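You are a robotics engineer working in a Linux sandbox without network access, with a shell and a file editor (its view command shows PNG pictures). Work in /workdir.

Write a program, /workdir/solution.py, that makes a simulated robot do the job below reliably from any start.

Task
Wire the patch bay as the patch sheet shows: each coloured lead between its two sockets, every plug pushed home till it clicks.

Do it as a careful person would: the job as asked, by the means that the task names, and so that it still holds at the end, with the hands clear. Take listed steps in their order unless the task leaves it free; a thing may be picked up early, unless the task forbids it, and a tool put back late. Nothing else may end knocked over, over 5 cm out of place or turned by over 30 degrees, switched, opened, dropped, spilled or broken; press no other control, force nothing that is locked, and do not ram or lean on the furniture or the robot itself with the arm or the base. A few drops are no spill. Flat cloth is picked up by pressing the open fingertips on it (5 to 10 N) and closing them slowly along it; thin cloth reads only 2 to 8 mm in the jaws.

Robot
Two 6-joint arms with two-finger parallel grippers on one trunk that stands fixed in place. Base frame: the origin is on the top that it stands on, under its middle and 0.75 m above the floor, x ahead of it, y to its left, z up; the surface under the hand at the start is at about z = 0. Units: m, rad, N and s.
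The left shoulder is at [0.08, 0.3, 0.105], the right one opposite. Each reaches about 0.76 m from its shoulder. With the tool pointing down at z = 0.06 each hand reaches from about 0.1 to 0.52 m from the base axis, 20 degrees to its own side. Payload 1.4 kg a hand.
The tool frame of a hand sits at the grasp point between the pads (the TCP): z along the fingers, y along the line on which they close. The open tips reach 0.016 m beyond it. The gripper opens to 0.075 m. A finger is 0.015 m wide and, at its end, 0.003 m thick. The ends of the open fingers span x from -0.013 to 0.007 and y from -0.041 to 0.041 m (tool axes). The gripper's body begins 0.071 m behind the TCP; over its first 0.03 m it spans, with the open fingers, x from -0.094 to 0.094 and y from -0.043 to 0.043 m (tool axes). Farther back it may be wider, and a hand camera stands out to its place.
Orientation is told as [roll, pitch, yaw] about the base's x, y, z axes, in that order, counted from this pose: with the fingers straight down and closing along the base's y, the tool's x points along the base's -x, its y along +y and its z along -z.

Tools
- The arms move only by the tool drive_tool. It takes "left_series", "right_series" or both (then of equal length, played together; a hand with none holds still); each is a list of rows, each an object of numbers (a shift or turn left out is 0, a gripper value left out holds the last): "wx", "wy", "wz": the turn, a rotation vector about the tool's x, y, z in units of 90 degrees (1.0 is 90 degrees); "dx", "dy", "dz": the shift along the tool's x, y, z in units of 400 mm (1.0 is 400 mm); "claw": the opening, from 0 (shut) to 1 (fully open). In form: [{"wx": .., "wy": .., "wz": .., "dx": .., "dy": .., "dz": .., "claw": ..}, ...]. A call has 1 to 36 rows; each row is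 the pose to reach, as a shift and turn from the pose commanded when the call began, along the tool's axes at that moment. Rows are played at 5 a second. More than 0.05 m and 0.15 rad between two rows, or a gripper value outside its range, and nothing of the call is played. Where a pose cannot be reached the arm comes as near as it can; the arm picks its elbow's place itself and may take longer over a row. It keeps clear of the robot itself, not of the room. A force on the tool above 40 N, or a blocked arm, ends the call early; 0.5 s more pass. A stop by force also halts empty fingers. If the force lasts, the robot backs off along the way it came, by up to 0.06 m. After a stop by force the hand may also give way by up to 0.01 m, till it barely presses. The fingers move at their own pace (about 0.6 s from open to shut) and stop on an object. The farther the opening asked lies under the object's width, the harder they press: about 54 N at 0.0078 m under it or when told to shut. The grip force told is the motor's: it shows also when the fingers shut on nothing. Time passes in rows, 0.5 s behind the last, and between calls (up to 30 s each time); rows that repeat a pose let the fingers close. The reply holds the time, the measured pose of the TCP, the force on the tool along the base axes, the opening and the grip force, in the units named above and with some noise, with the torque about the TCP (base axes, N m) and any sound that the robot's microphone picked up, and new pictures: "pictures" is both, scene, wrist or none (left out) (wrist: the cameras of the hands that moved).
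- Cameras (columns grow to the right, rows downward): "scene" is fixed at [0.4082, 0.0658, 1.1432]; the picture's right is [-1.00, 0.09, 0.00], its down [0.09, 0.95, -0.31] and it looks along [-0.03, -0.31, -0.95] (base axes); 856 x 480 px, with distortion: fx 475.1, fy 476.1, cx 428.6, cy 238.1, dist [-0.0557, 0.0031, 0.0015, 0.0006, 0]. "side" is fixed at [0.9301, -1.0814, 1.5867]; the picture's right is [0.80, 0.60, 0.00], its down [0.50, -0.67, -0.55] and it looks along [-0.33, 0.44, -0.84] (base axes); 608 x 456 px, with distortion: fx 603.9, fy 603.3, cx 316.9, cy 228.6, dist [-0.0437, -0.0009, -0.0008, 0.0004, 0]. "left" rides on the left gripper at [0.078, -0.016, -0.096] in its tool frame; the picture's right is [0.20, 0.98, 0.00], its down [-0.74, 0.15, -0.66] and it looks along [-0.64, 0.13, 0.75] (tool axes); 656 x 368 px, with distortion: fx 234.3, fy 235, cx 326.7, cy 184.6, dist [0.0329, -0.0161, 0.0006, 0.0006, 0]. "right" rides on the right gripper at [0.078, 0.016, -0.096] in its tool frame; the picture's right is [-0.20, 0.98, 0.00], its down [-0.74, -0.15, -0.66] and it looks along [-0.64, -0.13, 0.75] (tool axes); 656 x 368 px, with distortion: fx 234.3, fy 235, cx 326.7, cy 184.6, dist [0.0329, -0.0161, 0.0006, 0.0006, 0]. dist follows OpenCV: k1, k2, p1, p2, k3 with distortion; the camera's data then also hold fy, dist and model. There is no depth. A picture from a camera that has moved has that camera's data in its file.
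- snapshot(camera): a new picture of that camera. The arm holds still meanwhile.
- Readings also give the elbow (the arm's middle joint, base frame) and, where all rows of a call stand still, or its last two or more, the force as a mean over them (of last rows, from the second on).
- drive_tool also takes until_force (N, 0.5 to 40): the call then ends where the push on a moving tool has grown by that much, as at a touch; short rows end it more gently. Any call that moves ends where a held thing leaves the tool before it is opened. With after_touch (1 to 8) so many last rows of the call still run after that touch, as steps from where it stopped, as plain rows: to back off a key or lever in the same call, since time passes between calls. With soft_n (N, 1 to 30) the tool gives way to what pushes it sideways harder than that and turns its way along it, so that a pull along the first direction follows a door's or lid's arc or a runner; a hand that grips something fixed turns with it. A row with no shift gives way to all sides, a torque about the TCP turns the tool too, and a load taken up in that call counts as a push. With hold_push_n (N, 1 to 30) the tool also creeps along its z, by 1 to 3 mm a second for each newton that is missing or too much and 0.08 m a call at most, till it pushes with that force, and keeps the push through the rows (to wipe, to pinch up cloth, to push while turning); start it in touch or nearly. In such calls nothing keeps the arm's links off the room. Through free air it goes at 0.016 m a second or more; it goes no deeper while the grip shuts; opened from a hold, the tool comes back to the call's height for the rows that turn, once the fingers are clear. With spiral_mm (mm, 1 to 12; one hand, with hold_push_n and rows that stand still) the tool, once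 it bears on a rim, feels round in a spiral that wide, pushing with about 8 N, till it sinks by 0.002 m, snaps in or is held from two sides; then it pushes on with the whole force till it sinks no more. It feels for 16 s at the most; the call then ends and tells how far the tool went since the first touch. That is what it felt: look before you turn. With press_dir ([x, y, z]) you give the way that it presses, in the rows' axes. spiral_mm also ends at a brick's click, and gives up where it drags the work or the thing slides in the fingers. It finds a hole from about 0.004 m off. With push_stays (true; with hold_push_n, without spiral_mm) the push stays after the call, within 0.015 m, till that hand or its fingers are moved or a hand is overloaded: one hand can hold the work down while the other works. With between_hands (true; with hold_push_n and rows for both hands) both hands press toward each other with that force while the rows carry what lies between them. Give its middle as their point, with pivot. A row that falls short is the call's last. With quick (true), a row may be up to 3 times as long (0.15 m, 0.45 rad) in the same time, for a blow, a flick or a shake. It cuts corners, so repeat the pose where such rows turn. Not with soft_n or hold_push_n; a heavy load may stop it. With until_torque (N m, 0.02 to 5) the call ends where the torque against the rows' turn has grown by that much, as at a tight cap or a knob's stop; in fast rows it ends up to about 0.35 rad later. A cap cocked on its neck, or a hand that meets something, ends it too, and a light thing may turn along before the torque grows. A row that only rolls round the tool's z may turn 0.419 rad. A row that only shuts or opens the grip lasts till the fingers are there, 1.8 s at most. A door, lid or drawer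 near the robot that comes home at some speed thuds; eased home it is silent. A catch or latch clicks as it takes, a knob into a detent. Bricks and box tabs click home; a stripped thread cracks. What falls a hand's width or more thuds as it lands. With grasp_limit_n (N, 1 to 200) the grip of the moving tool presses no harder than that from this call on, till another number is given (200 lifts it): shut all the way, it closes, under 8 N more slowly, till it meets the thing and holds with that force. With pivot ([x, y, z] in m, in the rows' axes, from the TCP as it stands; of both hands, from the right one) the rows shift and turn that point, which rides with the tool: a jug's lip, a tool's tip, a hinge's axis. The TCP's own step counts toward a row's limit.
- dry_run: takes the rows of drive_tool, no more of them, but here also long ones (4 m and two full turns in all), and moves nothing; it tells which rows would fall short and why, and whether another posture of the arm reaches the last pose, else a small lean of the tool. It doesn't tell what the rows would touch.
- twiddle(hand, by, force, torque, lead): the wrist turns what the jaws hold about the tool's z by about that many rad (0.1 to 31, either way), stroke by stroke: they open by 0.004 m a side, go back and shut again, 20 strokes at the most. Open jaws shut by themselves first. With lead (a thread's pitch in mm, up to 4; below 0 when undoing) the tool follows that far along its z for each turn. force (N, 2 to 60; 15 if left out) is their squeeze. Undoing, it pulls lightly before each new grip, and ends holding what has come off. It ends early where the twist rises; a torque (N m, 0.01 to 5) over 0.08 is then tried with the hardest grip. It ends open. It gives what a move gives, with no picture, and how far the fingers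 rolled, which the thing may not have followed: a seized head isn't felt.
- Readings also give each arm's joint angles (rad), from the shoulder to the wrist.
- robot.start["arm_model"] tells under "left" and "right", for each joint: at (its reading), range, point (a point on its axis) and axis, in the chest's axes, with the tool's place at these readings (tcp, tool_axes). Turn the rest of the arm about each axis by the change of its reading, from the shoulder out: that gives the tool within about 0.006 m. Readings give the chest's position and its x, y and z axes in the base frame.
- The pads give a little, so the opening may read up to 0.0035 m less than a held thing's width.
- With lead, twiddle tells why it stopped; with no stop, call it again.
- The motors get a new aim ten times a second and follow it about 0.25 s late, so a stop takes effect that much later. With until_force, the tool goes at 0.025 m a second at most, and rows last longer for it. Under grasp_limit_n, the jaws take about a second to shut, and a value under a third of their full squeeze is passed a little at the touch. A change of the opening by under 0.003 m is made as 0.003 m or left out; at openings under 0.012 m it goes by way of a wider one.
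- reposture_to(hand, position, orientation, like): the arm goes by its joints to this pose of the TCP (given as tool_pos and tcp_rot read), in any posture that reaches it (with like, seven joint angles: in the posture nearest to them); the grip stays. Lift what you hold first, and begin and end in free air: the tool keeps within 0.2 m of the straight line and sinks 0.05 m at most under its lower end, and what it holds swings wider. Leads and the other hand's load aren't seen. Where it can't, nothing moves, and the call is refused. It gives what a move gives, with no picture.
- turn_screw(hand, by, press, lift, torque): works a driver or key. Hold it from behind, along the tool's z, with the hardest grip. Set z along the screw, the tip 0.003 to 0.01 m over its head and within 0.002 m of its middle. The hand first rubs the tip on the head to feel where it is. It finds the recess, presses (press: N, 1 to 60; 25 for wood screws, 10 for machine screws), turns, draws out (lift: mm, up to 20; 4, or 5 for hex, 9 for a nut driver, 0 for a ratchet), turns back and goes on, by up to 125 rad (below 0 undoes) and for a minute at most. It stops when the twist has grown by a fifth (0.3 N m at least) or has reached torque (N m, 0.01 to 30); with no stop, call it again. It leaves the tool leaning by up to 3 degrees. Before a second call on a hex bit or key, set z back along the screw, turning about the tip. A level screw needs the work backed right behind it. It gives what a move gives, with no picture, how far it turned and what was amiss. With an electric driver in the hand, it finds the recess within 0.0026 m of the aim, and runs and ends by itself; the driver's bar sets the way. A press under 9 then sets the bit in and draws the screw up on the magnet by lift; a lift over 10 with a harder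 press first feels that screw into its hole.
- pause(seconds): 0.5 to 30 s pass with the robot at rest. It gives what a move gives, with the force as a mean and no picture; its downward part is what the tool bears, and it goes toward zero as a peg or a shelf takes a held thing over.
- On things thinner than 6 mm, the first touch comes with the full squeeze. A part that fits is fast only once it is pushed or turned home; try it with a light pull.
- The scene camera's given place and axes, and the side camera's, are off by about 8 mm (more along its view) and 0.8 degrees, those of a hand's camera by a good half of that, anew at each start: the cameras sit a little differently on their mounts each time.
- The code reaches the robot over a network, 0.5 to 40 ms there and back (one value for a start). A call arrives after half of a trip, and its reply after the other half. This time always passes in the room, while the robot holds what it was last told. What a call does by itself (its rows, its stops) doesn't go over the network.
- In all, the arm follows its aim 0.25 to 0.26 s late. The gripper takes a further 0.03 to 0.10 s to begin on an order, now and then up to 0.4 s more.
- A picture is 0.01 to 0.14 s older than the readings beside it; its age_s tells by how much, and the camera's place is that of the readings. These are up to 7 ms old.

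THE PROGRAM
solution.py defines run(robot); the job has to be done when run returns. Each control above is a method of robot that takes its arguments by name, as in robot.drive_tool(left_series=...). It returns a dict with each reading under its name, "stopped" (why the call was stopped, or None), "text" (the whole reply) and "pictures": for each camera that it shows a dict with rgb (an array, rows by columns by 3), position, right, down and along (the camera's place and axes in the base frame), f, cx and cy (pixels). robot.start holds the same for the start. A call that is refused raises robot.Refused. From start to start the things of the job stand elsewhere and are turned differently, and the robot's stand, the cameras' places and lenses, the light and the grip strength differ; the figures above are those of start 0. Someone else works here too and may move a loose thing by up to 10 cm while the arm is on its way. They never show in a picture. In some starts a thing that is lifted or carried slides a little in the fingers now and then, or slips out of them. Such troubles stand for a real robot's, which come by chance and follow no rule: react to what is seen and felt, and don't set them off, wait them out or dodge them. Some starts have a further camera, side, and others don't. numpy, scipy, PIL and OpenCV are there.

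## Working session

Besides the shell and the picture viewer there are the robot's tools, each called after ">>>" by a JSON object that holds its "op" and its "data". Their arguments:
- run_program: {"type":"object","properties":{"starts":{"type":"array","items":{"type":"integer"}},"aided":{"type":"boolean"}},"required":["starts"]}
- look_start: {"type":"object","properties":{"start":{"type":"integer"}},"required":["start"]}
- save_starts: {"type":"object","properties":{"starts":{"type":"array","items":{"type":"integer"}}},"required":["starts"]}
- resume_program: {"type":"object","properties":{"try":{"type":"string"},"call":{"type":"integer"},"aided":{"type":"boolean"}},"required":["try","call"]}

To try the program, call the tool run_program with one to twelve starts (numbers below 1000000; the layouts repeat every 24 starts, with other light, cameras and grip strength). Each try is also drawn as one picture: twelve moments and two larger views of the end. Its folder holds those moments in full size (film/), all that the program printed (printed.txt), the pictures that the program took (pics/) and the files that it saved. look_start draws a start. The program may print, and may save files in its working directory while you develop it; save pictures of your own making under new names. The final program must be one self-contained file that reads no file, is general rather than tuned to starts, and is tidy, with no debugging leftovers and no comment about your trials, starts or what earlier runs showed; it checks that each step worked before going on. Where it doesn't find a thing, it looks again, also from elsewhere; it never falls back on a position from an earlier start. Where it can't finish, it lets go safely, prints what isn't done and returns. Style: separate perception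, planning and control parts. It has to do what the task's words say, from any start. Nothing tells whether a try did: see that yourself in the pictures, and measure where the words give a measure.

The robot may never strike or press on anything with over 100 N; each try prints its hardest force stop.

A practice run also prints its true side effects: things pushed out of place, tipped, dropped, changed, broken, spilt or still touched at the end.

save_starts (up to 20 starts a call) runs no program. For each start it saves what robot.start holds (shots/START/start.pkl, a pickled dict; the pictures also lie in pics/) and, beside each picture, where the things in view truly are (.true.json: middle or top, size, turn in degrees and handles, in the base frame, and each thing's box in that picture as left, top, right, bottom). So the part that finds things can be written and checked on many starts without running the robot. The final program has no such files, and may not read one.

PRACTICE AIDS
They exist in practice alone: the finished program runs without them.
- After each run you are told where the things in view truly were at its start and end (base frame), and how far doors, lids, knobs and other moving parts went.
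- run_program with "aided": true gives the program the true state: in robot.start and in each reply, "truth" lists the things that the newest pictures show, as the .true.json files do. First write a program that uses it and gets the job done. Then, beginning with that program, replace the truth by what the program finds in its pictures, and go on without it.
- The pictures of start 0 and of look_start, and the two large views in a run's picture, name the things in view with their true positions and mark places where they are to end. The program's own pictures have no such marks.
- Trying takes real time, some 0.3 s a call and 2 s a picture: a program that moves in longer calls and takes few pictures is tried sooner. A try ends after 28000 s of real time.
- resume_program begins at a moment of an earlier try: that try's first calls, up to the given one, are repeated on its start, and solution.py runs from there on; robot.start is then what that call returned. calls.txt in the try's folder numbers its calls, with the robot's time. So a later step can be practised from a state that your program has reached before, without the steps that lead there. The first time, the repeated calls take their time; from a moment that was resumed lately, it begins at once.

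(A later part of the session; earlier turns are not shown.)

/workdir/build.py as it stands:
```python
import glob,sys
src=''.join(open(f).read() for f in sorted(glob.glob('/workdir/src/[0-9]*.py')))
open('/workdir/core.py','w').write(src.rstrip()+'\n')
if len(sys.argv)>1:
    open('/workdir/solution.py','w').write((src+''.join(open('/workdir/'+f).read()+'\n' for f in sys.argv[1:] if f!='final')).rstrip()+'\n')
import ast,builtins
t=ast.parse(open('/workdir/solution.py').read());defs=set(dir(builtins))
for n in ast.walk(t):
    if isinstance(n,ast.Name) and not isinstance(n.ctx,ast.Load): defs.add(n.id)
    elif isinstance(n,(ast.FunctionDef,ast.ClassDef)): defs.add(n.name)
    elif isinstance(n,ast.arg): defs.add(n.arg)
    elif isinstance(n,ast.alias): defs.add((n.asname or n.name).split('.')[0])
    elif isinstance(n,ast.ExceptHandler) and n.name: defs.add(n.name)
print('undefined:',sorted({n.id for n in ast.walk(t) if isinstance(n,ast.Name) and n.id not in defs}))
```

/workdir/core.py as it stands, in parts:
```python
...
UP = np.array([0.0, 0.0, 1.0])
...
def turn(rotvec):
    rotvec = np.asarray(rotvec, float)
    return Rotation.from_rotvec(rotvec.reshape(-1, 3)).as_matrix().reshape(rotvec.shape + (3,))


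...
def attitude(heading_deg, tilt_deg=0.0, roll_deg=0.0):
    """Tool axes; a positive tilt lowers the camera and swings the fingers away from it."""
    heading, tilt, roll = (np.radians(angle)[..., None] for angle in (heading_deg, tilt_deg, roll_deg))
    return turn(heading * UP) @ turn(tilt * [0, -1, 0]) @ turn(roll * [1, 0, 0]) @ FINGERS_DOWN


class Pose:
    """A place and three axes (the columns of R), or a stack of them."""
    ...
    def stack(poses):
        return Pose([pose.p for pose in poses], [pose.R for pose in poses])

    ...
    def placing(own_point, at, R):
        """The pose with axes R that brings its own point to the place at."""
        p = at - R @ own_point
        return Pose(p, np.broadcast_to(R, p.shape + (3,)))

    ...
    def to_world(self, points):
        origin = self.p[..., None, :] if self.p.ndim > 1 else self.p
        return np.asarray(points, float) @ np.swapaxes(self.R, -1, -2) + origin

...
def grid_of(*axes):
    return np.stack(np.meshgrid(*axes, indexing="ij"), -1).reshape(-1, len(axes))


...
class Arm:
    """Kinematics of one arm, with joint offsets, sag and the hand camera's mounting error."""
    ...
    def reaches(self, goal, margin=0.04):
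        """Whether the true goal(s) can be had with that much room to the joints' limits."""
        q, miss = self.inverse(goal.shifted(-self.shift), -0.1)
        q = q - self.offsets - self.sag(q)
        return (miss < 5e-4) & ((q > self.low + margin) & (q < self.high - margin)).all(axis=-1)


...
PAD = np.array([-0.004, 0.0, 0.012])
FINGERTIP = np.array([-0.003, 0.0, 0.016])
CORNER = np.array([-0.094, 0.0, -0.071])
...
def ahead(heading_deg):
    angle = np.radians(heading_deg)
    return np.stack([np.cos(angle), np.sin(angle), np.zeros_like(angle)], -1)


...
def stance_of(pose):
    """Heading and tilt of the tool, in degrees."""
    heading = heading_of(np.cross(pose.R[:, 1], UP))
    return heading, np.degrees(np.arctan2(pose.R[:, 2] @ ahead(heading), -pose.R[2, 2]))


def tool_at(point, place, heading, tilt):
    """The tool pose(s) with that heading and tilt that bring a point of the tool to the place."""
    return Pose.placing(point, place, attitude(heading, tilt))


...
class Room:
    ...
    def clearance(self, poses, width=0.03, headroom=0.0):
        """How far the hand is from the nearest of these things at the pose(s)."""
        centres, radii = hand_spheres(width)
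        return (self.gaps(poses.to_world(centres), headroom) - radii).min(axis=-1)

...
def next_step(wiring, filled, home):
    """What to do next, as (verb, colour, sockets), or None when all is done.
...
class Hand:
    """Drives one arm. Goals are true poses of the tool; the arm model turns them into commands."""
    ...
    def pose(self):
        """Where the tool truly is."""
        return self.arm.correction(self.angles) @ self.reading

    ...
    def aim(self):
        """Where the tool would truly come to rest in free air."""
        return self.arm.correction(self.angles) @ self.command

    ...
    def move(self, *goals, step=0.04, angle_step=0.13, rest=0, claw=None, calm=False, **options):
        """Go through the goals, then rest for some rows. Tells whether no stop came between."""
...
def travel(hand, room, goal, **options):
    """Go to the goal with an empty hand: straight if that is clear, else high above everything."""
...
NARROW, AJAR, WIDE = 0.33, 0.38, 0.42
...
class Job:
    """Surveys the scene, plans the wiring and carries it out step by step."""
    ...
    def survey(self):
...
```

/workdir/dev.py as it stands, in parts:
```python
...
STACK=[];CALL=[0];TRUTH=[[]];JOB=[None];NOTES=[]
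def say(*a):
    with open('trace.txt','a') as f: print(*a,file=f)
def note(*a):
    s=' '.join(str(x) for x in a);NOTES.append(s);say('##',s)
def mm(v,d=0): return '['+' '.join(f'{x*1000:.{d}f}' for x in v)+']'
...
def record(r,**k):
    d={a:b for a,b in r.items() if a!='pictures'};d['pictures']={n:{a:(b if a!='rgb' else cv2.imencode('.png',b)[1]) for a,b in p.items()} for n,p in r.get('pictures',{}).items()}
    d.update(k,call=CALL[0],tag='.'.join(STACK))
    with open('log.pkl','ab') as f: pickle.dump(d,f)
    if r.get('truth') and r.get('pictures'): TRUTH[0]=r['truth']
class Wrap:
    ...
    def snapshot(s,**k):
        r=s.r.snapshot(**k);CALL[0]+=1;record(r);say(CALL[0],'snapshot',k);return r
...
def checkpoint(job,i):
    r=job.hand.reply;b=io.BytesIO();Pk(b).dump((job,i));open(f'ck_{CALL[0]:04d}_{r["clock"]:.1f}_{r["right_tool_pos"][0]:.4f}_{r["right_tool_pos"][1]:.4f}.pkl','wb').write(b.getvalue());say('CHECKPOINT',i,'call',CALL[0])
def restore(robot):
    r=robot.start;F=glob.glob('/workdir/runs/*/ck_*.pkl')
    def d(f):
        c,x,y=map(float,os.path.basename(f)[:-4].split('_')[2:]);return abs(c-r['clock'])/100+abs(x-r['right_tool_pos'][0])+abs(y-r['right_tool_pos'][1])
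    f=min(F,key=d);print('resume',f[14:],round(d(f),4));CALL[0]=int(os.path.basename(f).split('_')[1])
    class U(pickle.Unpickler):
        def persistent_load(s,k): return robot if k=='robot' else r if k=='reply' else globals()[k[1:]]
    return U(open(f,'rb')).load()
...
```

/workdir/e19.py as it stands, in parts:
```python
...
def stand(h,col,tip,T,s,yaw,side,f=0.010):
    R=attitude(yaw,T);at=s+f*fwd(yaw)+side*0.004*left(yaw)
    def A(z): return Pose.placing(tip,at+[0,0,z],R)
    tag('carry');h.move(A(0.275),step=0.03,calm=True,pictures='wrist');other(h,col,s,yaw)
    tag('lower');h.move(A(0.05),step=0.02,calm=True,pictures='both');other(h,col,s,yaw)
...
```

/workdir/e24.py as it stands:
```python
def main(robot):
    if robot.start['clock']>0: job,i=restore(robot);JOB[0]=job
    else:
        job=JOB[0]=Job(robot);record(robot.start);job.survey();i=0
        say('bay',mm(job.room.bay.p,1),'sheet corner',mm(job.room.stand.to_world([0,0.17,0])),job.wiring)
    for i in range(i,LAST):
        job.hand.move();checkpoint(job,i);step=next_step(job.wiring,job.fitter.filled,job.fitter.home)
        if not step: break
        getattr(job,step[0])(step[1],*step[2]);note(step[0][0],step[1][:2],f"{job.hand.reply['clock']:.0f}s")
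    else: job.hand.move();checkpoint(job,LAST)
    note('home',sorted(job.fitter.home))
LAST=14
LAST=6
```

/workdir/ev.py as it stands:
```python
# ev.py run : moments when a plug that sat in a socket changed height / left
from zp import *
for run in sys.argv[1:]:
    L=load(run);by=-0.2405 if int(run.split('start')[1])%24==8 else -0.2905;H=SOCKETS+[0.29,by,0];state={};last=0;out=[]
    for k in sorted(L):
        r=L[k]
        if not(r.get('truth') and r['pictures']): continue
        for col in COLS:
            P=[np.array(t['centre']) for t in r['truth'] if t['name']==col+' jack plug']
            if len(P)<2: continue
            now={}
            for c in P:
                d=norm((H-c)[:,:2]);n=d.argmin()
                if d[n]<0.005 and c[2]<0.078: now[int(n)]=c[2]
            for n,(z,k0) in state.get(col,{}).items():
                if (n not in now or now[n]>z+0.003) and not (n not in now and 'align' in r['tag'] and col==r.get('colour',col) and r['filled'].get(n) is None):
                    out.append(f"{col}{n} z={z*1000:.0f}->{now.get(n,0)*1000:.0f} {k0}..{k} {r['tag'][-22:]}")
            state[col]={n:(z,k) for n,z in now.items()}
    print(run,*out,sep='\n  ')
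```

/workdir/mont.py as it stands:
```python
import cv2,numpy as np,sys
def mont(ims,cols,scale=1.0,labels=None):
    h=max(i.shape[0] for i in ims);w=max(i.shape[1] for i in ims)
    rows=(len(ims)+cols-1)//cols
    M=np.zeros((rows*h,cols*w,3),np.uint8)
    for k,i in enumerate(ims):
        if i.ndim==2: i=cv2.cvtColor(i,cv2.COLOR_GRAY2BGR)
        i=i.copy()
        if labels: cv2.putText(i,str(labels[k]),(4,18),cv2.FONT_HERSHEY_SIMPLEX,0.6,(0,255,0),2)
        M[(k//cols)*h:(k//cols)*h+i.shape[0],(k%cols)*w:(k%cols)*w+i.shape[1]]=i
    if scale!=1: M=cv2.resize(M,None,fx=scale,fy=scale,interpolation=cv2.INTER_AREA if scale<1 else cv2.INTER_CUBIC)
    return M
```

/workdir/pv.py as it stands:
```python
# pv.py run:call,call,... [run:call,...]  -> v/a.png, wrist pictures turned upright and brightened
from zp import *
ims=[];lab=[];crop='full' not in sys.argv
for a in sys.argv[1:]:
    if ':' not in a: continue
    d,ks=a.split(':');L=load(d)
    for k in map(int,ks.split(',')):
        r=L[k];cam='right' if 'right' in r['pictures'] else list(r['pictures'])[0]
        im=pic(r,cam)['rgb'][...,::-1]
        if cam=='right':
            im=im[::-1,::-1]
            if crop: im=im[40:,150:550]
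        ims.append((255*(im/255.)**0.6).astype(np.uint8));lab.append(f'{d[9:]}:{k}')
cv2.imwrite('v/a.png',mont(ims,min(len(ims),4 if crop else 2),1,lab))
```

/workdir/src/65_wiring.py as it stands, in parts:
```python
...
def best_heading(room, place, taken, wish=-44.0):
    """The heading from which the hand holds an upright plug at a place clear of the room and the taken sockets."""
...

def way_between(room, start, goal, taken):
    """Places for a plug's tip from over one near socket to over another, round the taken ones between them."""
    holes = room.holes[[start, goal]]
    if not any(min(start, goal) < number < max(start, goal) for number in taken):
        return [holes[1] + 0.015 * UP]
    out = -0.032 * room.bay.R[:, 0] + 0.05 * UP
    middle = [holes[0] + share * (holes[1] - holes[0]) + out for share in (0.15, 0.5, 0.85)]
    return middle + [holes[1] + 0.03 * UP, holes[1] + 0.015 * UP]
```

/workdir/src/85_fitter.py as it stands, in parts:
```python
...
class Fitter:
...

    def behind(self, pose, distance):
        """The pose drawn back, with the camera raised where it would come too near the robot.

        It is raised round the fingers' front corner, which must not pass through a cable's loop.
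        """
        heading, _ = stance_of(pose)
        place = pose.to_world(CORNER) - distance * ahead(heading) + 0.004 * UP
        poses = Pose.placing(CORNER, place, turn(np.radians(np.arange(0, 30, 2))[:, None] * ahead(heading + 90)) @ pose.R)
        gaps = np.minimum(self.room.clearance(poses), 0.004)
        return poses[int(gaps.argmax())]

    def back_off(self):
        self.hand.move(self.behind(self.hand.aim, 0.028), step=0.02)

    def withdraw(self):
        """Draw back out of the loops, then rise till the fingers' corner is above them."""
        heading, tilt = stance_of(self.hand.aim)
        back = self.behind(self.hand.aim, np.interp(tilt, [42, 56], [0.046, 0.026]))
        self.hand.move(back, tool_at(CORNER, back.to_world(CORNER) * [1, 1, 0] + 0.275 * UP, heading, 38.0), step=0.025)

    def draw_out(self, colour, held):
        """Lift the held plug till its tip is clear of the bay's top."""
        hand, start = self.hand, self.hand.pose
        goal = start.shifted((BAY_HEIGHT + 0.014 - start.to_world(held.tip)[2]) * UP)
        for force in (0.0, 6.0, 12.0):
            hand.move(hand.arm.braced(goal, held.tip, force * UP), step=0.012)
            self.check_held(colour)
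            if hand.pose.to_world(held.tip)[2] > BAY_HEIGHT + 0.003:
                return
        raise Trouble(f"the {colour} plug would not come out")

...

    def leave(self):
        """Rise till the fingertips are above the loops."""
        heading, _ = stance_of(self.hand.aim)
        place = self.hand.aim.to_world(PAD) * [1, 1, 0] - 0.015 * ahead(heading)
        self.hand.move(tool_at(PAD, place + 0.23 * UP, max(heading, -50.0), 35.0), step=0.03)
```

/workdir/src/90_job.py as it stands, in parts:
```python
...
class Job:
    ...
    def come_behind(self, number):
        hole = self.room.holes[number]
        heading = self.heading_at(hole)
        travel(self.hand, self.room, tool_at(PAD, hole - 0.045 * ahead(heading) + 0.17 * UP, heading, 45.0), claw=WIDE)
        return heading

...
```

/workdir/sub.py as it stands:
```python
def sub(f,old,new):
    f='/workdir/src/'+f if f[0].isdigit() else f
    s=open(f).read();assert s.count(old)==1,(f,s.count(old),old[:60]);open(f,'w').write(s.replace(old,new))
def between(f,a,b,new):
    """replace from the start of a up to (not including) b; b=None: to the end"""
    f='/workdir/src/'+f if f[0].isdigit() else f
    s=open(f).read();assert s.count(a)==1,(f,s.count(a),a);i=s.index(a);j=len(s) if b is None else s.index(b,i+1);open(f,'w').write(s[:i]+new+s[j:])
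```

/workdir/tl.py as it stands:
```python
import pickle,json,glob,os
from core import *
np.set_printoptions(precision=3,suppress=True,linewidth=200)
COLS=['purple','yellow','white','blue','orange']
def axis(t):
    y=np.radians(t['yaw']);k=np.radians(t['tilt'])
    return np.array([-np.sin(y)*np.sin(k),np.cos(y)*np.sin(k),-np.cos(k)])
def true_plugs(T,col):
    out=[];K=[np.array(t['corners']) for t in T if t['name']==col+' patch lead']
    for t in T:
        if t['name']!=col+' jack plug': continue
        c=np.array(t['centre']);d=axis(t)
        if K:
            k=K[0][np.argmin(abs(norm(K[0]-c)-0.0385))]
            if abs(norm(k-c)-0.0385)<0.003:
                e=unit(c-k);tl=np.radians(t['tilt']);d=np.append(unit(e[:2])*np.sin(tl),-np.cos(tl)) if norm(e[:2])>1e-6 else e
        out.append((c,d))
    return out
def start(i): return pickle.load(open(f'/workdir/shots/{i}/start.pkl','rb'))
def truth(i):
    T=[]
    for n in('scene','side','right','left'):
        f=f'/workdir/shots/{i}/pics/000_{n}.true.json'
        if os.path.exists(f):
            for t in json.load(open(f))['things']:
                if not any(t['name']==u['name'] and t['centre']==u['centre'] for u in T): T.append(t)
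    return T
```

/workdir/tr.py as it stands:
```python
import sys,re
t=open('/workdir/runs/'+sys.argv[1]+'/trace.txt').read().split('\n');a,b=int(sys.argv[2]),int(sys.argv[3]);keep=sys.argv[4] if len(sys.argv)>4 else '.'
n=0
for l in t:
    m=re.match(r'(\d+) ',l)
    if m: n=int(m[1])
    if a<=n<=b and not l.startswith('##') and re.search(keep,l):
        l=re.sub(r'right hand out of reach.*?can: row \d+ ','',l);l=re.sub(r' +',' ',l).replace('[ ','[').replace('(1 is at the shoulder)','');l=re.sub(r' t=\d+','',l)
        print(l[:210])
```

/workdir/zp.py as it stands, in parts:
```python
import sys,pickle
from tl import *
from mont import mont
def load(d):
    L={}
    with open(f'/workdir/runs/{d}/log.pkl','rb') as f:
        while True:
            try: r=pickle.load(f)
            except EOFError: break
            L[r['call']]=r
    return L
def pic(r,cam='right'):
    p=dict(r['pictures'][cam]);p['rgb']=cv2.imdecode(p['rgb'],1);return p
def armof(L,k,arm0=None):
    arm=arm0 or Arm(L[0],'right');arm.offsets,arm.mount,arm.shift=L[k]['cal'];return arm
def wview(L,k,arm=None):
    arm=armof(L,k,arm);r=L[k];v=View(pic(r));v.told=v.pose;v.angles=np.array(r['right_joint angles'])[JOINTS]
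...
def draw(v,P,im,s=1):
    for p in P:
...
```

```bash
cd /workdir && cat > m3.py <<'E'
from sub import *
between('85_fitter.py',"    def behind(self","    def draw_out",'''    def behind(self, pose, distance):
        """The pose drawn back and a little up, with the camera raised where it would come too near the robot."""
        heading, _ = stance_of(pose)
        place = pose.to_world(PAD) - distance * ahead(heading) + 0.008 * UP
        poses = Pose.placing(PAD, place, turn(np.radians(np.arange(0, 45, 3))[:, None] * ahead(heading + 90)) @ pose.R)
        gaps = np.minimum(self.room.clearance(poses), 0.004)
        return poses[int(gaps.argmax())]

    def back_off(self):
        self.hand.move(self.behind(self.hand.aim, 0.028), step=0.02)

    def withdraw(self):
        """Draw back and then rise, or the front corner of a finger would hook the cable's loop."""
        hand = self.hand
        heading, tilt = stance_of(hand.aim)
        place = (hand.aim.to_world(PAD) - 0.036 * ahead(heading)) * [1, 1, 0]
        height = hand.aim.to_world(CORNER)[2]
        stations = ((height + 0.004, tilt), (height + 0.03, min(tilt, 50)), (0.275, 42))
        hand.move(*(stance_near(hand.arm, self.room, CORNER, place + z * UP, heading, slant) for z, slant in stations), step=0.025)

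''')
between('85_fitter.py',"    def leave(self",None,'''    def leave(self):
        """Rise till the fingertips are above the loops."""
        heading, _ = stance_of(self.hand.aim)
        place = self.hand.aim.to_world(PAD) * [1, 1, 0] - 0.01 * ahead(heading) + 0.23 * UP
        self.hand.move(stance_near(self.hand.arm, self.room, PAD, place, heading, 30.0), step=0.03)


''')
sub('65_wiring.py','def way_between(','''def stance_near(arm, room, point, place, heading, tilt):
    """The reachable, clear pose that comes nearest to having that point of the tool at the place, so turned."""
    tries = grid_of(np.arange(0, 37, 4.0), np.arange(-12, 37, 4.0), np.arange(-24, 25, 3.0))
    tries = tries[np.argsort(abs(tries) @ [1.0, 0.8, 0.7], kind="stable")]
    poses = tool_at(point, place + tries[:, :1] / 1000 * ahead(heading), heading + tries[:, 1], tilt + tries[:, 2])
    poses = poses[room.clearance(poses) > 0.002]
    for start in range(0, len(poses.p), 100):
        good = arm.reaches(poses[start:start + 100], 0.03)
        if good.any():
            return poses[start + int(good.argmax())]
    return tool_at(point, place, heading, tilt)


def way_between(''')
sub('90_job.py','''        travel(self.hand, self.room, tool_at(PAD, hole - 0.045 * ahead(heading) + 0.17 * UP, heading, 45.0), claw=WIDE)
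''','''        place = hole * [1, 1, 0] - 0.036 * ahead(heading) + 0.22 * UP
        travel(self.hand, self.room, stance_near(self.hand.arm, self.room, PAD, place, heading, 40.0), claw=WIDE)
''')
E
python3 m3.py && python3 build.py dev.py e24.py && cat > t31.py <<'E'
from zp import *
import glob,core
class U(pickle.Unpickler):
    def persistent_load(s,k): return None if k in('robot','reply') else getattr(core,k[1:])
def jobof(run,i=0): return U(open(sorted(glob.glob(f'/workdir/runs/{run}/ck_*'))[i],'rb')).load()[0]
if __name__=='__main__':
  for run in ('030_start0',):
    job=jobof(run);F=job.fitter;room=job.room;arm=job.hand.arm
    for n,taken in ((0,[1,2]),(1,[2]),(2,[1,3]),(3,[4]),(4,[3]),(5,[4]),(6,[0]),(7,[0,1]),(9,[2]),(10,[3]),(11,[4])):
        h=best_heading(room,room.holes[n],taken);t=55 if n<6 else 45;p=tool_at(PAD,room.holes[n]+0.032*UP,h,t);o=room.holes[n]*[1,1,0]
        place=o-0.036*ahead(h);z=p.to_world(CORNER)[2]
        P=[stance_near(arm,room,CORNER,place+zz*UP,h,s) for zz,s in ((z+0.004,t),(z+0.03,min(t,50)),(0.275,42))]+[stance_near(arm,room,PAD,o-0.01*ahead(h)+0.23*UP,h,30.0),stance_near(arm,room,PAD,o-0.036*ahead(h)+0.22*UP,h,40.0)]
        print(n,h,*['%.0f/%.0f c%.0f t%.0f|'%(*stance_of(q),(q.to_world(CORNER)-o)@ahead(h)*1e3,(q.to_world(FINGERTIP)-o)@ahead(h)*1e3) for q in P],arm.reaches(tool_at(FINGERTIP,o+0.14*UP,h,15.),0.03),'%.0f'%(room.clearance(tool_at(FINGERTIP,o+0.09*UP,h,15.))*1e3))
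E
python3 t31.py
```

```text
undefined: []
0 -36.0 -36/58 c-36 t-10| -40/53 c-36 t-21| -36/42 c-36 t-45| -36/30 c26 t-9| -36/40 c-20 t-34| True 40
1 -34.0 -38/55 c-36 t-17| -34/50 c-36 t-28| -34/42 c-36 t-45| -34/30 c26 t-9| -34/40 c-20 t-34| True 38
2 -28.0 -28/55 c-36 t-17| -28/50 c-36 t-28| -28/42 c-36 t-45| -28/30 c26 t-9| -28/40 c-20 t-34| True 41
3 -18.0 -18/55 c-36 t-17| -18/50 c-36 t-28| -18/42 c-36 t-45| -18/30 c26 t-9| -18/40 c-20 t-34| True 42
4 -44.0 -44/55 c-36 t-17| -44/50 c-36 t-28| -36/42 c-36 t-45| -24/33 c18 t-9| -20/40 c-22 t-34| True 42
5 -44.0 -40/55 c-36 t-17| -44/47 c-36 t-34| -32/42 c-36 t-45| -16/33 c17 t-9| -16/40 c-22 t-34| True 42
6 -62.0 -62/45 c-36 t-39| -62/45 c-36 t-39| -62/42 c-36 t-45| -62/30 c26 t-9| -62/40 c-20 t-34| True 42
7 -62.0 -62/45 c-36 t-39| -62/45 c-36 t-39| -62/42 c-36 t-45| -62/33 c20 t-9| -58/40 c-20 t-34| True 42
9 -44.0 -44/45 c-36 t-39| -44/45 c-36 t-39| -44/42 c-36 t-45| -40/33 c20 t-9| -40/43 c-27 t-34| True 42
10 -44.0 -44/45 c-36 t-39| -44/45 c-36 t-39| -44/42 c-36 t-45| -32/33 c20 t-9| -32/40 c-21 t-34| True 42
11 -44.0 -44/45 c-36 t-39| -44/45 c-36 t-39| -40/42 c-36 t-45| -24/30 c24 t-9| -24/40 c-21 t-34| True 42
```

```bash
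cd /workdir && cat >> dev.py <<'E'
WATCH=[False]
def watch(job):
    if WATCH[0]: return
    h=Hand(job.robot,'left');r=job.robot.dry_run if 0 else None
    h.reply=job.hand.reply;h.command=h.reading
    h.move(Pose([0.45,0.2,0.25],attitude(-50,25)),Pose([0.47,job.room.bay.p[1]+0.13,0.13],attitude(-120,35)));WATCH[0]=True
_play2=Hand.play
def play2(self,readings,claw,**o):
    if not(WATCH[0] and self.side=='right'): return _play2(self,readings,claw,**o)
    n=4 if STACK[-1:]==['finish'] else 99;ok=True
    while readings and ok:
        part,readings=readings[:n],readings[n:]
        ok=_play2(self,part,claw,**(dict(o,pictures='none') if readings else o))
        if STACK[-1:] not in (['align'],['bear_down'],['push_in']): self.robot.snapshot(camera='left')
    return ok
Hand.play=play2
E
cat > e24.py <<'E'
def main(robot):
    if robot.start['clock']>0: job,i=restore(robot);JOB[0]=job
    else:
        job=JOB[0]=Job(robot);record(robot.start);job.survey();i=0
        say('bay',mm(job.room.bay.p,1),'sheet corner',mm(job.room.stand.to_world([0,0.17,0])),job.wiring)
    for i in range(i,LAST):
        job.hand.move();checkpoint(job,i);step=next_step(job.wiring,job.fitter.filled,job.fitter.home)
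        if not step: break
        if step[0]=='shift' and WATCHING: watch(job)
        getattr(job,step[0])(step[1],*step[2]);note(step[0][0],step[1][:2],f"{job.hand.reply['clock']:.0f}s")
    else: job.hand.move();checkpoint(job,LAST)
    note('home',sorted(job.fitter.home))
LAST=14;WATCHING=True
E
sed -i "s/if not l.startswith('##')/if not l.startswith('##') and 'snapshot' not in l/; s/and not l.startswith('##')/and not l.startswith('##') and 'snapshot' not in l/" tr.py; python3 build.py dev.py e24.py; python3 -c "
from zp import *
L=load('030_start0');a=Arm(L[0],'left');print(a.reaches(Pose.stack([Pose([0.45,0.2,0.25],attitude(-50,25)),Pose([0.47,-0.16,0.13],attitude(-120,35)),Pose([0.47,-0.12,0.13],attitude(-110,35))])))"
```

```text
undefined: []
[False False False]
```

```bash
cd /workdir && python3 -c "
from zp import *
L=load('030_start0');a=Arm(L[0],'left');print(np.degrees(a.low),np.degrees(a.high))
for p in ([0.45,0.2,0.22],[0.45,-0.1,0.13],[0.43,-0.06,0.13],[0.47,-0.05,0.12]):
  print(p,[(h,t) for h in (-50,-90,-100,-110,-120) for t in (15,25,35,45,55) if a.reaches(Pose(p,attitude(h,t)),0.02)])"
```

```text
[-148.  -88.    2.  -88.    2. -118.] [173. 118. 175.  88. 178. 118.]
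[0.45, 0.2, 0.22] [(-50, 25), (-50, 35), (-50, 45), (-50, 55)]
[0.45, -0.1, 0.13] [(-50, 35), (-50, 45), (-50, 55), (-90, 45), (-90, 55), (-100, 45), (-100, 55)]
[0.43, -0.06, 0.13] [(-50, 25), (-50, 35), (-50, 45), (-50, 55), (-90, 35), (-90, 45), (-90, 55), (-100, 35), (-100, 45), (-100, 55), (-110, 45), (-110, 55)]
[0.47, -0.05, 0.12] [(-50, 35), (-50, 45), (-50, 55), (-90, 35), (-90, 45), (-90, 55), (-100, 45), (-100, 55)]
```

```bash
cd /workdir && sed -i 's/Pose(\[0.47,job.room.bay.p\[1\]+0.13,0.13\],attitude(-120,35))/Pose([0.45,-0.11,0.14],attitude(-90,48))/; s/Pose(\[0.45,0.2,0.25\],attitude(-50,25))/Pose([0.45,0.2,0.22],attitude(-50,35))/' dev.py && python3 build.py dev.py e24.py
```

```text
undefined: []
```

>>> {"op": "run_program", "data": {"starts": [1,2,3,4], "aided": true}}

```text
start 1: the program ran to its end; ended at 549 s after 427 calls; force stops 0; side effects: pb yellow lead is still touched; pb blue lead is still touched; picture: runs/031_start1/film.png
truly, at the start (base frame, m): purple patch lead middle [0.362, -0.632, 0.004]; purple jack plug middle [0.261, -0.62, 0.007], turned 69.0 degrees; purple jack plug middle [0.278, -0.575, 0.007], turned 70.0 degrees; yellow patch lead middle [0.37, -0.487, 0.004]; yellow jack plug middle [0.271, -0.512, 0.007], turned 91.0 degrees; yellow jack plug middle [0.271, -0.464, 0.007], turned 91.0 degrees; white patch lead middle [0.248, -0.136, 0.005]; white jack plug middle [0.145, -0.153, 0.007], turned 74.0 degrees; white jack plug middle [0.158, -0.107, 0.007], turned 74.0 degrees; blue patch lead middle [0.333, -0.076, 0.004]; blue jack plug middle [0.239, -0.035, 0.007], turned 52.0 degrees; blue jack plug middle [0.269, 0.003, 0.007], turned 52.0 degrees; orange patch lead middle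 [0.306, 0.097, 0.004]; orange jack plug middle [0.204, 0.092, 0.007], turned 79.0 degrees; orange jack plug middle [0.213, 0.139, 0.007], turned 79.0 degrees; burnt valve middle [0.2, 0.48, 0.044], turned 90.0 degrees
truly, at the end (base frame, m): purple patch lead middle [0.309, -0.209, 0.149]; purple jack plug middle [0.271, -0.225, 0.054], turned 44.0 degrees; purple jack plug middle [0.309, -0.183, 0.055], turned 49.0 degrees; yellow patch lead middle [0.305, -0.351, 0.156]; yellow jack plug middle [0.271, -0.354, 0.066], turned 45.0 degrees; yellow jack plug middle [0.309, -0.354, 0.054], turned 28.0 degrees; white patch lead middle [0.309, -0.214, 0.146]; white jack plug middle [0.271, -0.183, 0.054], turned -2.0 degrees; white jack plug middle [0.309, -0.226, 0.054], turned 38.0 degrees; blue patch lead middle [0.276, -0.428, 0.133]; blue jack plug middle [0.299, -0.438, 0.033], turned 26.0 degrees; blue jack plug middle [0.309, -0.398, 0.054], turned 21.0 degrees; orange patch lead middle [0.296, -0.268, 0.152]; orange jack plug middle [0.271, -0.269, 0.054], turned 59.0 degrees; orange jack plug middle [0.309, -0.268, 0.054], turned 40.0 degrees; patch sheet middle [0.083, -0.582, 0.107], turned 93.0 degrees
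b bl 98s ; b ye 169s ; b or 251s ; b wh 345s ; b pu 425s ; p pu 442s ; s wh 496s ; s or 531s ; TROUBLE 427 the blue plug could not be taken out of its socket
cpu 27

start 2: the program ran to its end; ended at 589 s after 445 calls; force stops 0; side effects: pb yellow lead is still touched; pb blue lead is still touched; picture: runs/031_start2/film.png
truly, at the start (base frame, m): purple patch lead middle [0.359, -0.622, 0.004]; purple jack plug middle [0.257, -0.633, 0.007], turned 83.0 degrees; purple jack plug middle [0.264, -0.585, 0.007], turned 83.0 degrees; yellow patch lead middle [0.321, -0.505, 0.004]; yellow jack plug middle [0.222, -0.528, 0.007], turned 90.0 degrees; yellow jack plug middle [0.223, -0.48, 0.007], turned 90.0 degrees; white patch lead middle [0.474, -0.066, 0.0]; white jack plug middle [0.373, -0.08, 0.007], turned 85.0 degrees; white jack plug middle [0.378, -0.032, 0.007], turned 85.0 degrees; blue patch lead middle [0.467, 0.006, 0.0]; blue jack plug middle [0.368, 0.028, 0.007], turned 64.0 degrees; blue jack plug middle [0.389, 0.071, 0.007], turned 64.0 degrees; orange patch lead middle [0.356, 0.11, 0.004]; orange jack plug middle [0.252, 0.116, 0.007], turned 67.0 degrees; orange jack plug middle [0.271, 0.161, 0.007], turned 67.0 degrees; burnt valve middle [0.2, 0.48, 0.044], turned 90.0 degrees
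truly, at the end (base frame, m): purple patch lead middle [0.296, -0.21, 0.152]; purple jack plug middle [0.271, -0.226, 0.054], turned 43.0 degrees; purple jack plug middle [0.309, -0.183, 0.054], turned 50.0 degrees; yellow patch lead middle [0.303, -0.351, 0.157]; yellow jack plug middle [0.271, -0.354, 0.066], turned 41.0 degrees; yellow jack plug middle [0.309, -0.354, 0.054], turned 21.0 degrees; white patch lead middle [0.297, -0.205, 0.151]; white jack plug middle [0.271, -0.183, 0.054], turned 9.0 degrees; white jack plug middle [0.309, -0.225, 0.054], turned 49.0 degrees; blue patch lead middle [0.26, -0.425, 0.142]; blue jack plug middle [0.232, -0.438, 0.038], turned 24.0 degrees; blue jack plug middle [0.309, -0.398, 0.055], turned 23.0 degrees; orange patch lead middle [0.308, -0.263, 0.149]; orange jack plug middle [0.271, -0.269, 0.054], turned 61.0 degrees; orange jack plug middle [0.309, -0.268, 0.054], turned 44.0 degrees; patch sheet middle [0.06, -0.564, 0.107], turned 88.0 degrees
b bl 90s ; b ye 165s ; b or 240s ; b wh 383s ; b pu 468s ; p pu 485s ; s wh 530s ; s or 568s ; TROUBLE 445 the blue plug could not be taken out of its socket
cpu 27

start 3: the program ran to its end; ended at 572 s after 436 calls; force stops 0; side effects: pb blue lead is still touched; picture: runs/031_start3/film.png
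truly, at the start (base frame, m): purple patch lead middle [0.356, -0.571, 0.004]; purple jack plug middle [0.274, -0.632, 0.007], turned 113.0 degrees; purple jack plug middle [0.255, -0.588, 0.007], turned 113.0 degrees; yellow patch lead middle [0.376, -0.507, 0.004]; yellow jack plug middle [0.277, -0.53, 0.007], turned 90.0 degrees; yellow jack plug middle [0.277, -0.482, 0.007], turned 90.0 degrees; white patch lead middle [0.388, -0.021, 0.004]; white jack plug middle [0.311, -0.088, 0.007], turned 119.0 degrees; white jack plug middle [0.294, -0.056, 0.007], turned 125.0 degrees; blue patch lead middle [0.242, -0.037, 0.004]; blue jack plug middle [0.176, -0.114, 0.007], turned 126.0 degrees; blue jack plug middle [0.149, -0.075, 0.007], turned 125.0 degrees; orange patch lead middle [0.391, 0.172, 0.004]; orange jack plug middle [0.311, 0.109, 0.007], turned 115.0 degrees; orange jack plug middle [0.291, 0.153, 0.007], turned 115.0 degrees; burnt valve middle [0.2, 0.48, 0.044], turned 90.0 degrees
truly, at the end (base frame, m): purple patch lead middle [0.297, -0.209, 0.152]; purple jack plug middle [0.271, -0.226, 0.054], turned 44.0 degrees; purple jack plug middle [0.309, -0.183, 0.054], turned 52.0 degrees; yellow patch lead middle [0.301, -0.358, 0.157]; yellow jack plug middle [0.271, -0.355, 0.066], turned 47.0 degrees; yellow jack plug middle [0.309, -0.355, 0.054], turned 27.0 degrees; white patch lead middle [0.3, -0.197, 0.148]; white jack plug middle [0.271, -0.183, 0.054], turned 40.0 degrees; white jack plug middle [0.309, -0.225, 0.054], turned 54.0 degrees; blue patch lead middle [0.278, -0.432, 0.129]; blue jack plug middle [0.306, -0.439, 0.03], turned 41.0 degrees; blue jack plug middle [0.309, -0.398, 0.054], turned 31.0 degrees; orange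 patch lead middle [0.296, -0.266, 0.152]; orange jack plug middle [0.271, -0.269, 0.054], turned 66.0 degrees; orange jack plug middle [0.309, -0.268, 0.054], turned 46.0 degrees; patch sheet middle [0.077, -0.589, 0.107], turned 80.0 degrees
b bl 103s ; b ye 176s ; b or 273s ; b wh 376s ; b pu 451s ; p pu 468s ; s wh 517s ; s or 554s ; TROUBLE 436 the blue plug could not be taken out of its socket
cpu 28

start 4: the program ran to its end; ended at 595 s after 471 calls; force stops 0; side effects: pb yellow lead is still touched; pb blue lead is still touched; picture: runs/031_start4/film.png
truly, at the start (base frame, m): purple patch lead middle [0.463, -0.58, 0.002]; purple jack plug middle [0.369, -0.619, 0.007], turned 99.0 degrees; purple jack plug middle [0.361, -0.571, 0.007], turned 99.0 degrees; yellow patch lead middle [0.42, -0.49, 0.004]; yellow jack plug middle [0.323, -0.523, 0.007], turned 95.0 degrees; yellow jack plug middle [0.319, -0.475, 0.007], turned 95.0 degrees; white patch lead middle [0.246, -0.036, 0.009]; white jack plug middle [0.175, -0.109, 0.007], turned 122.0 degrees; white jack plug middle [0.15, -0.068, 0.007], turned 122.0 degrees; blue patch lead middle [0.386, -0.038, 0.004]; blue jack plug middle [0.288, -0.011, 0.007], turned 61.0 degrees; blue jack plug middle [0.311, 0.031, 0.007], turned 61.0 degrees; orange patch lead middle [0.423, 0.121, 0.004]; orange jack plug middle [0.327, 0.087, 0.007], turned 96.0 degrees; orange jack plug middle [0.322, 0.134, 0.007], turned 96.0 degrees; patch sheet middle [0.096, -0.593, 0.107], turned 95.0 degrees
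truly, at the end (base frame, m): purple patch lead middle [0.299, -0.213, 0.151]; purple jack plug middle [0.271, -0.226, 0.054], turned 44.0 degrees; purple jack plug middle [0.309, -0.183, 0.054], turned 31.0 degrees; yellow patch lead middle [0.302, -0.344, 0.157]; yellow jack plug middle [0.271, -0.354, 0.066], turned 40.0 degrees; yellow jack plug middle [0.309, -0.354, 0.054], turned 29.0 degrees; white patch lead middle [0.294, -0.194, 0.146]; white jack plug middle [0.271, -0.183, 0.054], turned 24.0 degrees; white jack plug middle [0.309, -0.225, 0.054], turned 40.0 degrees; blue patch lead middle [0.262, -0.426, 0.125]; blue jack plug middle [0.292, -0.439, 0.028], turned 25.0 degrees; blue jack plug middle [0.309, -0.398, 0.054], turned 21.0 degrees; orange patch lead middle [0.295, -0.266, 0.152]; orange jack plug middle [0.271, -0.269, 0.054], turned 58.0 degrees; orange jack plug middle [0.309, -0.268, 0.054], turned 48.0 degrees; patch sheet middle [0.096, -0.593, 0.107], turned 95.0 degrees
b bl 108s ; b ye 183s ; b or 281s ; b wh 393s ; b pu 476s ; p pu 493s ; s wh 540s ; s or 574s ; TROUBLE 471 the blue plug could not be taken out of its socket
cpu 32
```

```bash
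cd /workdir; python3 ev.py 031_start1 031_start2 031_start3 031_start4; python3 tr.py 031_start1 38 62 | cut -c1-170
```

```text
031_start1
  blue0 z=65->0 104..114 bring.take.find_lead
  white3 z=66->0 308..310 shift.unplug.draw_out
  orange2 z=65->0 368..370 shift.unplug.draw_out
031_start2
  blue0 z=67->0 45..48 finish.press.take_boot
  white3 z=64->0 200..207 bring.land
  white3 z=66->0 332..334 shift.unplug.draw_out
  orange2 z=67->0 380..382 shift.unplug.draw_out
031_start3
  blue0 z=66->0 108..118 bring.take.find_lead
  white3 z=66->0 244..254 bring.take.find_lead
  orange2 z=65->0 380..382 shift.unplug.draw_out
031_start4
  blue0 z=67->0 59..62 finish.press.take_boot
  blue6 z=64->71 59..62 finish.press.take_boot
  white3 z=64->0 357..359 shift.unplug.draw_out
  orange2 z=66->0 408..410 shift.unplug.draw_out
38 bring.take_upright p=[315 -365 92] -35/46/-13 e=[-2 0 -1] w=31.6 
39 bring.take_upright p=[315 -365 92] -35/46/-12 e=[-1 -0 -1] w=12.8 
 < take_upright P([5.4 0.0 16.3] [0.79 0. 0.61] 0.00)
40 bring.draw_out p=[314 -366 103] -35/46/-13 e=[-1 -1 -4] w=12.8 
41 bring.finish p=[308 -400 108] -62/52/-0 e=[-0 1 -1] w=12.8 
42 seat.align p=[308 -401 101] -62/52/0 e=[-1 1 -0] w=12.8 
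 held th=56 [4.4 -1.2 18.3] 0.82 tip [305.2 -399.4 53.1] lean 3.7 err [-1.1 -3.9 -0.5] tip [-1.6 -2.1 -0.4] 3deg n 1 fix [-0.8 -0.7 0.9] T:[271 -398 65]/1 [307 -398 92]/1
43 seat.align p=[309 -400 96] -61/55/-1 e=[-1 -1 -1] w=12.8 
 held th=55 [4.4 -0.6 17.9] 0.84 tip [305.9 -401.4 48.9] lean 1.4 err [-1.3 -2.0 0.3] tip [-2.6 -1.2 0.3] 2deg n 1 fix [-1.5 -1.0 1.5] T:[271 -398 65]/1 [308 -399 87]/2
44 seat.align p=[310 -397 94] -60/55/-2 e=[-1 -0 -4] w=12.8 
 held th=55 [4.7 -0.6 17.7] 0.85 tip [306.6 -399.5 46.0] lean 1.5 err [-1.6 -2.9 0.4] tip [-2.9 -2.3 0.4] 2deg n 2 fix [-1.3 -1.7 1.2] T:[271 -398 65]/1 [309 -396 84]/2
 < align (P([4.7 -0.6 17.7] [0.82 -0. 0.57] 0.85), 0.0010)
45 seat.push_in p=[310 -397 87] -61/55/-2 e=[2 -2 4] w=12.8 
46 seat.push_in p=[310 -397 83] -61/55/-2 e=[3 -2 5] w=12.8 
47 seat.push_in p=[309 -396 82] -61/56/-2 e=[8 -4 14] w=12.8 
48 seat.push_in p=[309 -396 80] -60/55/-2 e=[13 -6 22] w=12.8 
49 seat.push_in p=[310 -397 74] -60/56/-2 e=[15 -8 18] w=12.8 
50 seat.push_in p=[310 -398 72] -60/56/-2 e=[17 -10 25] w=12.8 
 < push_in 0.0167
51 finish.seat p=[310 -399 74] -61/57/-2 e=[0 -1 2] w=12.8 
52 finish.seat p=[310 -399 74] -61/57/-2 e=[0 -1 2] w=24.7 
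 seated_plug blue [308 -399 65]/1 1.03 err [-1.0 -2.4 0.2] tip [-1.6 -3.3 0.2] 2deg; T:[271 -398 65]/1 [309 -397 65]/1
 < seat P([308.0 -399.4 65.2] [-0.02 -0.01 -1. ] 1.03)
53 finish.withdraw p=[288 -355 152] -62/42/-0 e=[-0 2 -1] w=24.7 
54 finish.press p=[305 -399 142] -62/15/0 e=[-2 0 -2] w=28.7 
55 press.take_boot p=[309 -399 104] -62/15/0 e=[0 -0 1] w=23.6 
 seated_plug blue [308 -399 65]/1 0.87 err [-0.8 -2.3 -0.4] tip [-1.2 -2.9 -0.4] 1deg; T:[271 -398 65]/1 [309 -397 65]/1
56 press.take_boot p=[310 -398 104] -62/15/0 e=[0 -1 2] w=23.6 
57 press.take_boot p=[310 -398 102] -62/15/0 e=[0 -1 -0] w=7.0 
 < take_boot True
58 press.bear_down p=[309 -398 101] -62/15/0 e=[8 -4 14] w=7.0 
59 press.bear_down p=[309 -398 92] -62/15/-0 e=[19 -9 19] w=7.0 
60 press.bear_down p=[309 -397 88] -62/15/0 e=[27 -12 32] w=7.0 heard: snap
61 press.bear_down p=[310 -398 90] -62/16/0 e=[1 -1 3] w=7.0 
62 press.bear_down p=[310 -399 90] -62/15/0 e=[1 -1 3] w=25.0 
```

```bash
cd /workdir && python3 tr.py 031_start1 96 114 | cut -c1-150; python3 tr.py 031_start2 44 48 | cut -c1-170; python3 tr.py 031_start4 58 62 | cut -c1-170; python3 tr.py 031_start3 250 254 | cut -c1-100; python3 pv.py 031_start1:52,55,104 031_start2:45,48 031_start4:59,62 031_start3:108
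```

```text
96 seat.push_in p=[311 -360 85] -62/56/0 e=[3 -3 5] w=12.6 
97 seat.push_in p=[311 -359 82] -62/56/0 e=[7 -4 15] w=12.6 
98 seat.push_in p=[311 -358 76] -62/56/0 e=[11 -4 18] w=12.6 
99 seat.push_in p=[311 -358 73] -61/56/-0 e=[11 -5 21] w=12.6 
 < push_in 0.0179
100 finish.seat p=[311 -359 75] -61/57/-0 e=[0 -1 2] w=12.6 
101 finish.seat p=[310 -360 75] -61/57/-1 e=[-0 -1 2] w=24.7 
 seated_plug yellow [308 -357 64]/1 1.11 err [-1.2 -2.8 0.0] tip [-1.6 -2.9 0.0] 1deg; T:[271 -355 65]/1 [309 -354 64]/0
 < seat P([307.8 -356.8 64.0] [-0.01 -0. -1. ] 1.11)
102 finish.withdraw p=[287 -317 151] -61/42/-0 e=[-0 -0 -2] w=24.7 
103 finish.press p=[307 -356 143] -62/15/0 e=[0 1 -1] w=28.6 
104 press.take_boot p=[309 -356 105] -62/15/0 e=[1 1 2] w=23.6 
 seated_plug yellow [307 -356 66]/1 1.01 err [-1.6 -1.7 1.5] tip [-2.0 -1.1 1.5] 1deg; T:[271 -355 65]/1 [309 -354 64]/0
105 press.take_boot p=[309 -356 104] -62/15/0 e=[1 1 1] w=6.1 
 < take_boot True
106 press.bear_down p=[309 -356 103] -62/15/0 e=[8 -2 14] w=6.1 
107 press.bear_down p=[308 -355 96] -62/15/-0 e=[19 -5 20] w=6.1 
108 press.bear_down p=[308 -356 91] -62/15/0 e=[27 -7 28] w=6.1 heard: snap
109 press.bear_down p=[309 -356 93] -62/15/0 e=[1 -1 2] w=6.1 
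110 press.bear_down p=[309 -356 93] -62/15/0 e=[1 -0 2] w=25.2 
111 finish.press p=[293 -341 127] -62/9/-2 e=[-13 15 -18] w=28.1 
 < press True
112 finish.leave p=[303 -349 226] -62/33/-0 e=[-0 -1 -4] w=28.1 
113 p=[303 -349 227] -62/33/-0 e=[-0 -1 -3] w=28.1 
CHECKPOINT 2 call 113
 lying_plugs orange [212 135 7]/90 0.92 err [-1.4 -4.2 0.2] tip [-1.1 -3.2 0.2] 2deg; [201 89 7]/90 0.91 err [-2.5 -3.4 0.2] tip [-2.7 -4.4 0.2] 2deg;
44 finish.seat p=[308 -396 78] -61/51/-0 e=[1 1 1] w=12.6 
45 finish.seat p=[307 -398 78] -61/51/-1 e=[0 -1 1] w=24.6 
 seated_plug blue [307 -395 65]/1 0.91 err [-2.0 1.9 1.4] tip [-2.4 2.0 1.4] 1deg; T:[270 -398 67]/1 [309 -397 64]/1
 < seat P([307.0 -395.1 65.4] [-0. -0.01 -1. ] 0.91)
46 finish.withdraw p=[279 -349 139] -59/39/-2 e=[-5 7 -14] w=24.6 
47 finish.press p=[305 -392 141] -62/14/0 e=[-2 4 -2] w=28.5 
48 press.take_boot p=[307 -394 104] -62/14/0 e=[0 1 -0] w=24.6 
 seated_plug blue [307 -396 68]/2 0.91 err [-1.7 2.8 0.5] tip [-1.9 2.5 0.5] 1deg; T:[324 -477 42]/15 [309 -399 67]/2
58 finish.seat p=[310 -400 77] -61/55/-1 e=[1 -0 1] w=12.6 
59 finish.seat p=[310 -400 77] -61/55/-1 e=[1 -0 1] w=24.4 
 seated_plug blue [310 -398 64]/0 1.01 err [0.8 0.2 0.5] tip [0.5 0.1 0.5] 0deg; T:[270 -398 67]/1 [309 -398 64]/0
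 < seat P([309.8 -397.8 64.5] [-0.01 -0. -1. ] 1.01)
60 finish.withdraw p=[282 -351 140] -59/39/-1 e=[-4 7 -13] w=24.4 
61 finish.press p=[307 -394 142] -62/14/0 e=[-3 4 -2] w=28.5 
62 press.take_boot p=[309 -396 103] -62/15/0 e=[-1 2 0] w=24.4 
 seated_plug blue [309 -398 72]/1 0.96 err [-0.0 -0.2 0.7] tip [-0.2 -0.0 0.7] 0deg; T:[315 -463 37]/19 [309 -398 71]/1
250 press.bear_down p=[308 -228 94] -44/14/-0 e=[1 0 0] w=24.4 
251 finish.press p=[288 -214 129] -44/8/-2 e=[-19 13 -14] w=28.3 
 < press True
252 finish.leave p=[299 -221 229] -33/36/1 e=[-0 -0 -1] w=28.6 
253 p=[299 -221 229] -33/36/0 e=[-0 0 -1] w=28.6 
CHECKPOINT 4 call 253
 lying_plugs purple [277 -634 7]/90 0.97 err [3.0 -2.0 0.2] tip [2.8 -1.6 0.2] 1deg; [256 -591 7]/90
```

View /workdir/v/a.png

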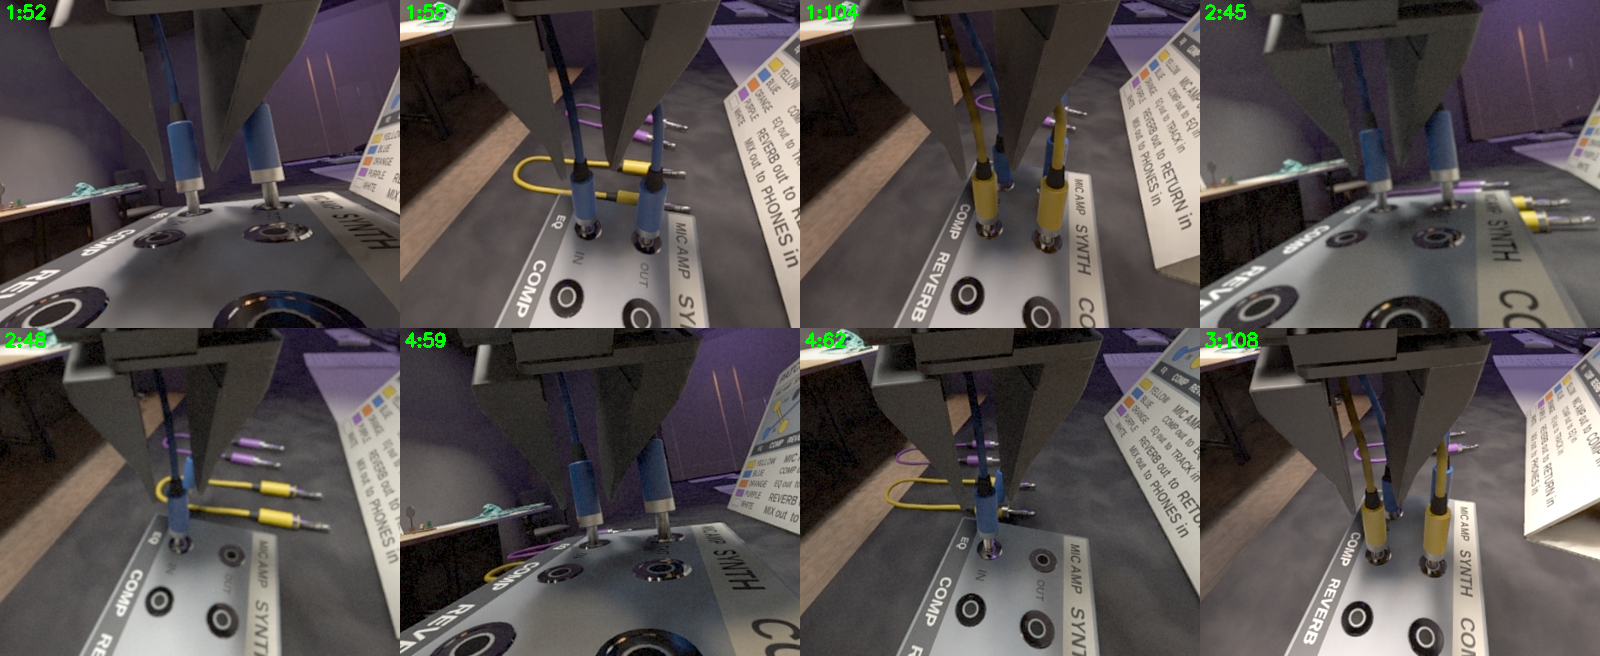

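```bash
cd /workdir && cat > lv.py <<'E'
# lv.py run from to [step] [zoom] : left-camera snapshots
from zp import *
L=load(sys.argv[1]);ks=[k for k in sorted(L) if int(sys.argv[2])<=k<=int(sys.argv[3]) and 'left' in L[k]['pictures']]
ks=ks[::int(sys.argv[4]) if len(sys.argv)>4 else 1][:12];ims=[];z=float(sys.argv[5]) if len(sys.argv)>5 else 1.5
for k in ks:
    im=pic(L[k],'left')['rgb'][::-1,::-1,::-1][40:290,370:630];ims.append(cv2.resize((255*(im/255.)**0.55).astype(np.uint8),None,fx=z,fy=z,interpolation=cv2.INTER_CUBIC))
cv2.imwrite('v/a.png',mont(ims,min(4,len(ims)),1,[f"{k} {L[k]['tag'].split('.')[-1]}" for k in ks]))
E
python3 lv.py 031_start1 300 360 2
```

```text
(no output)
```

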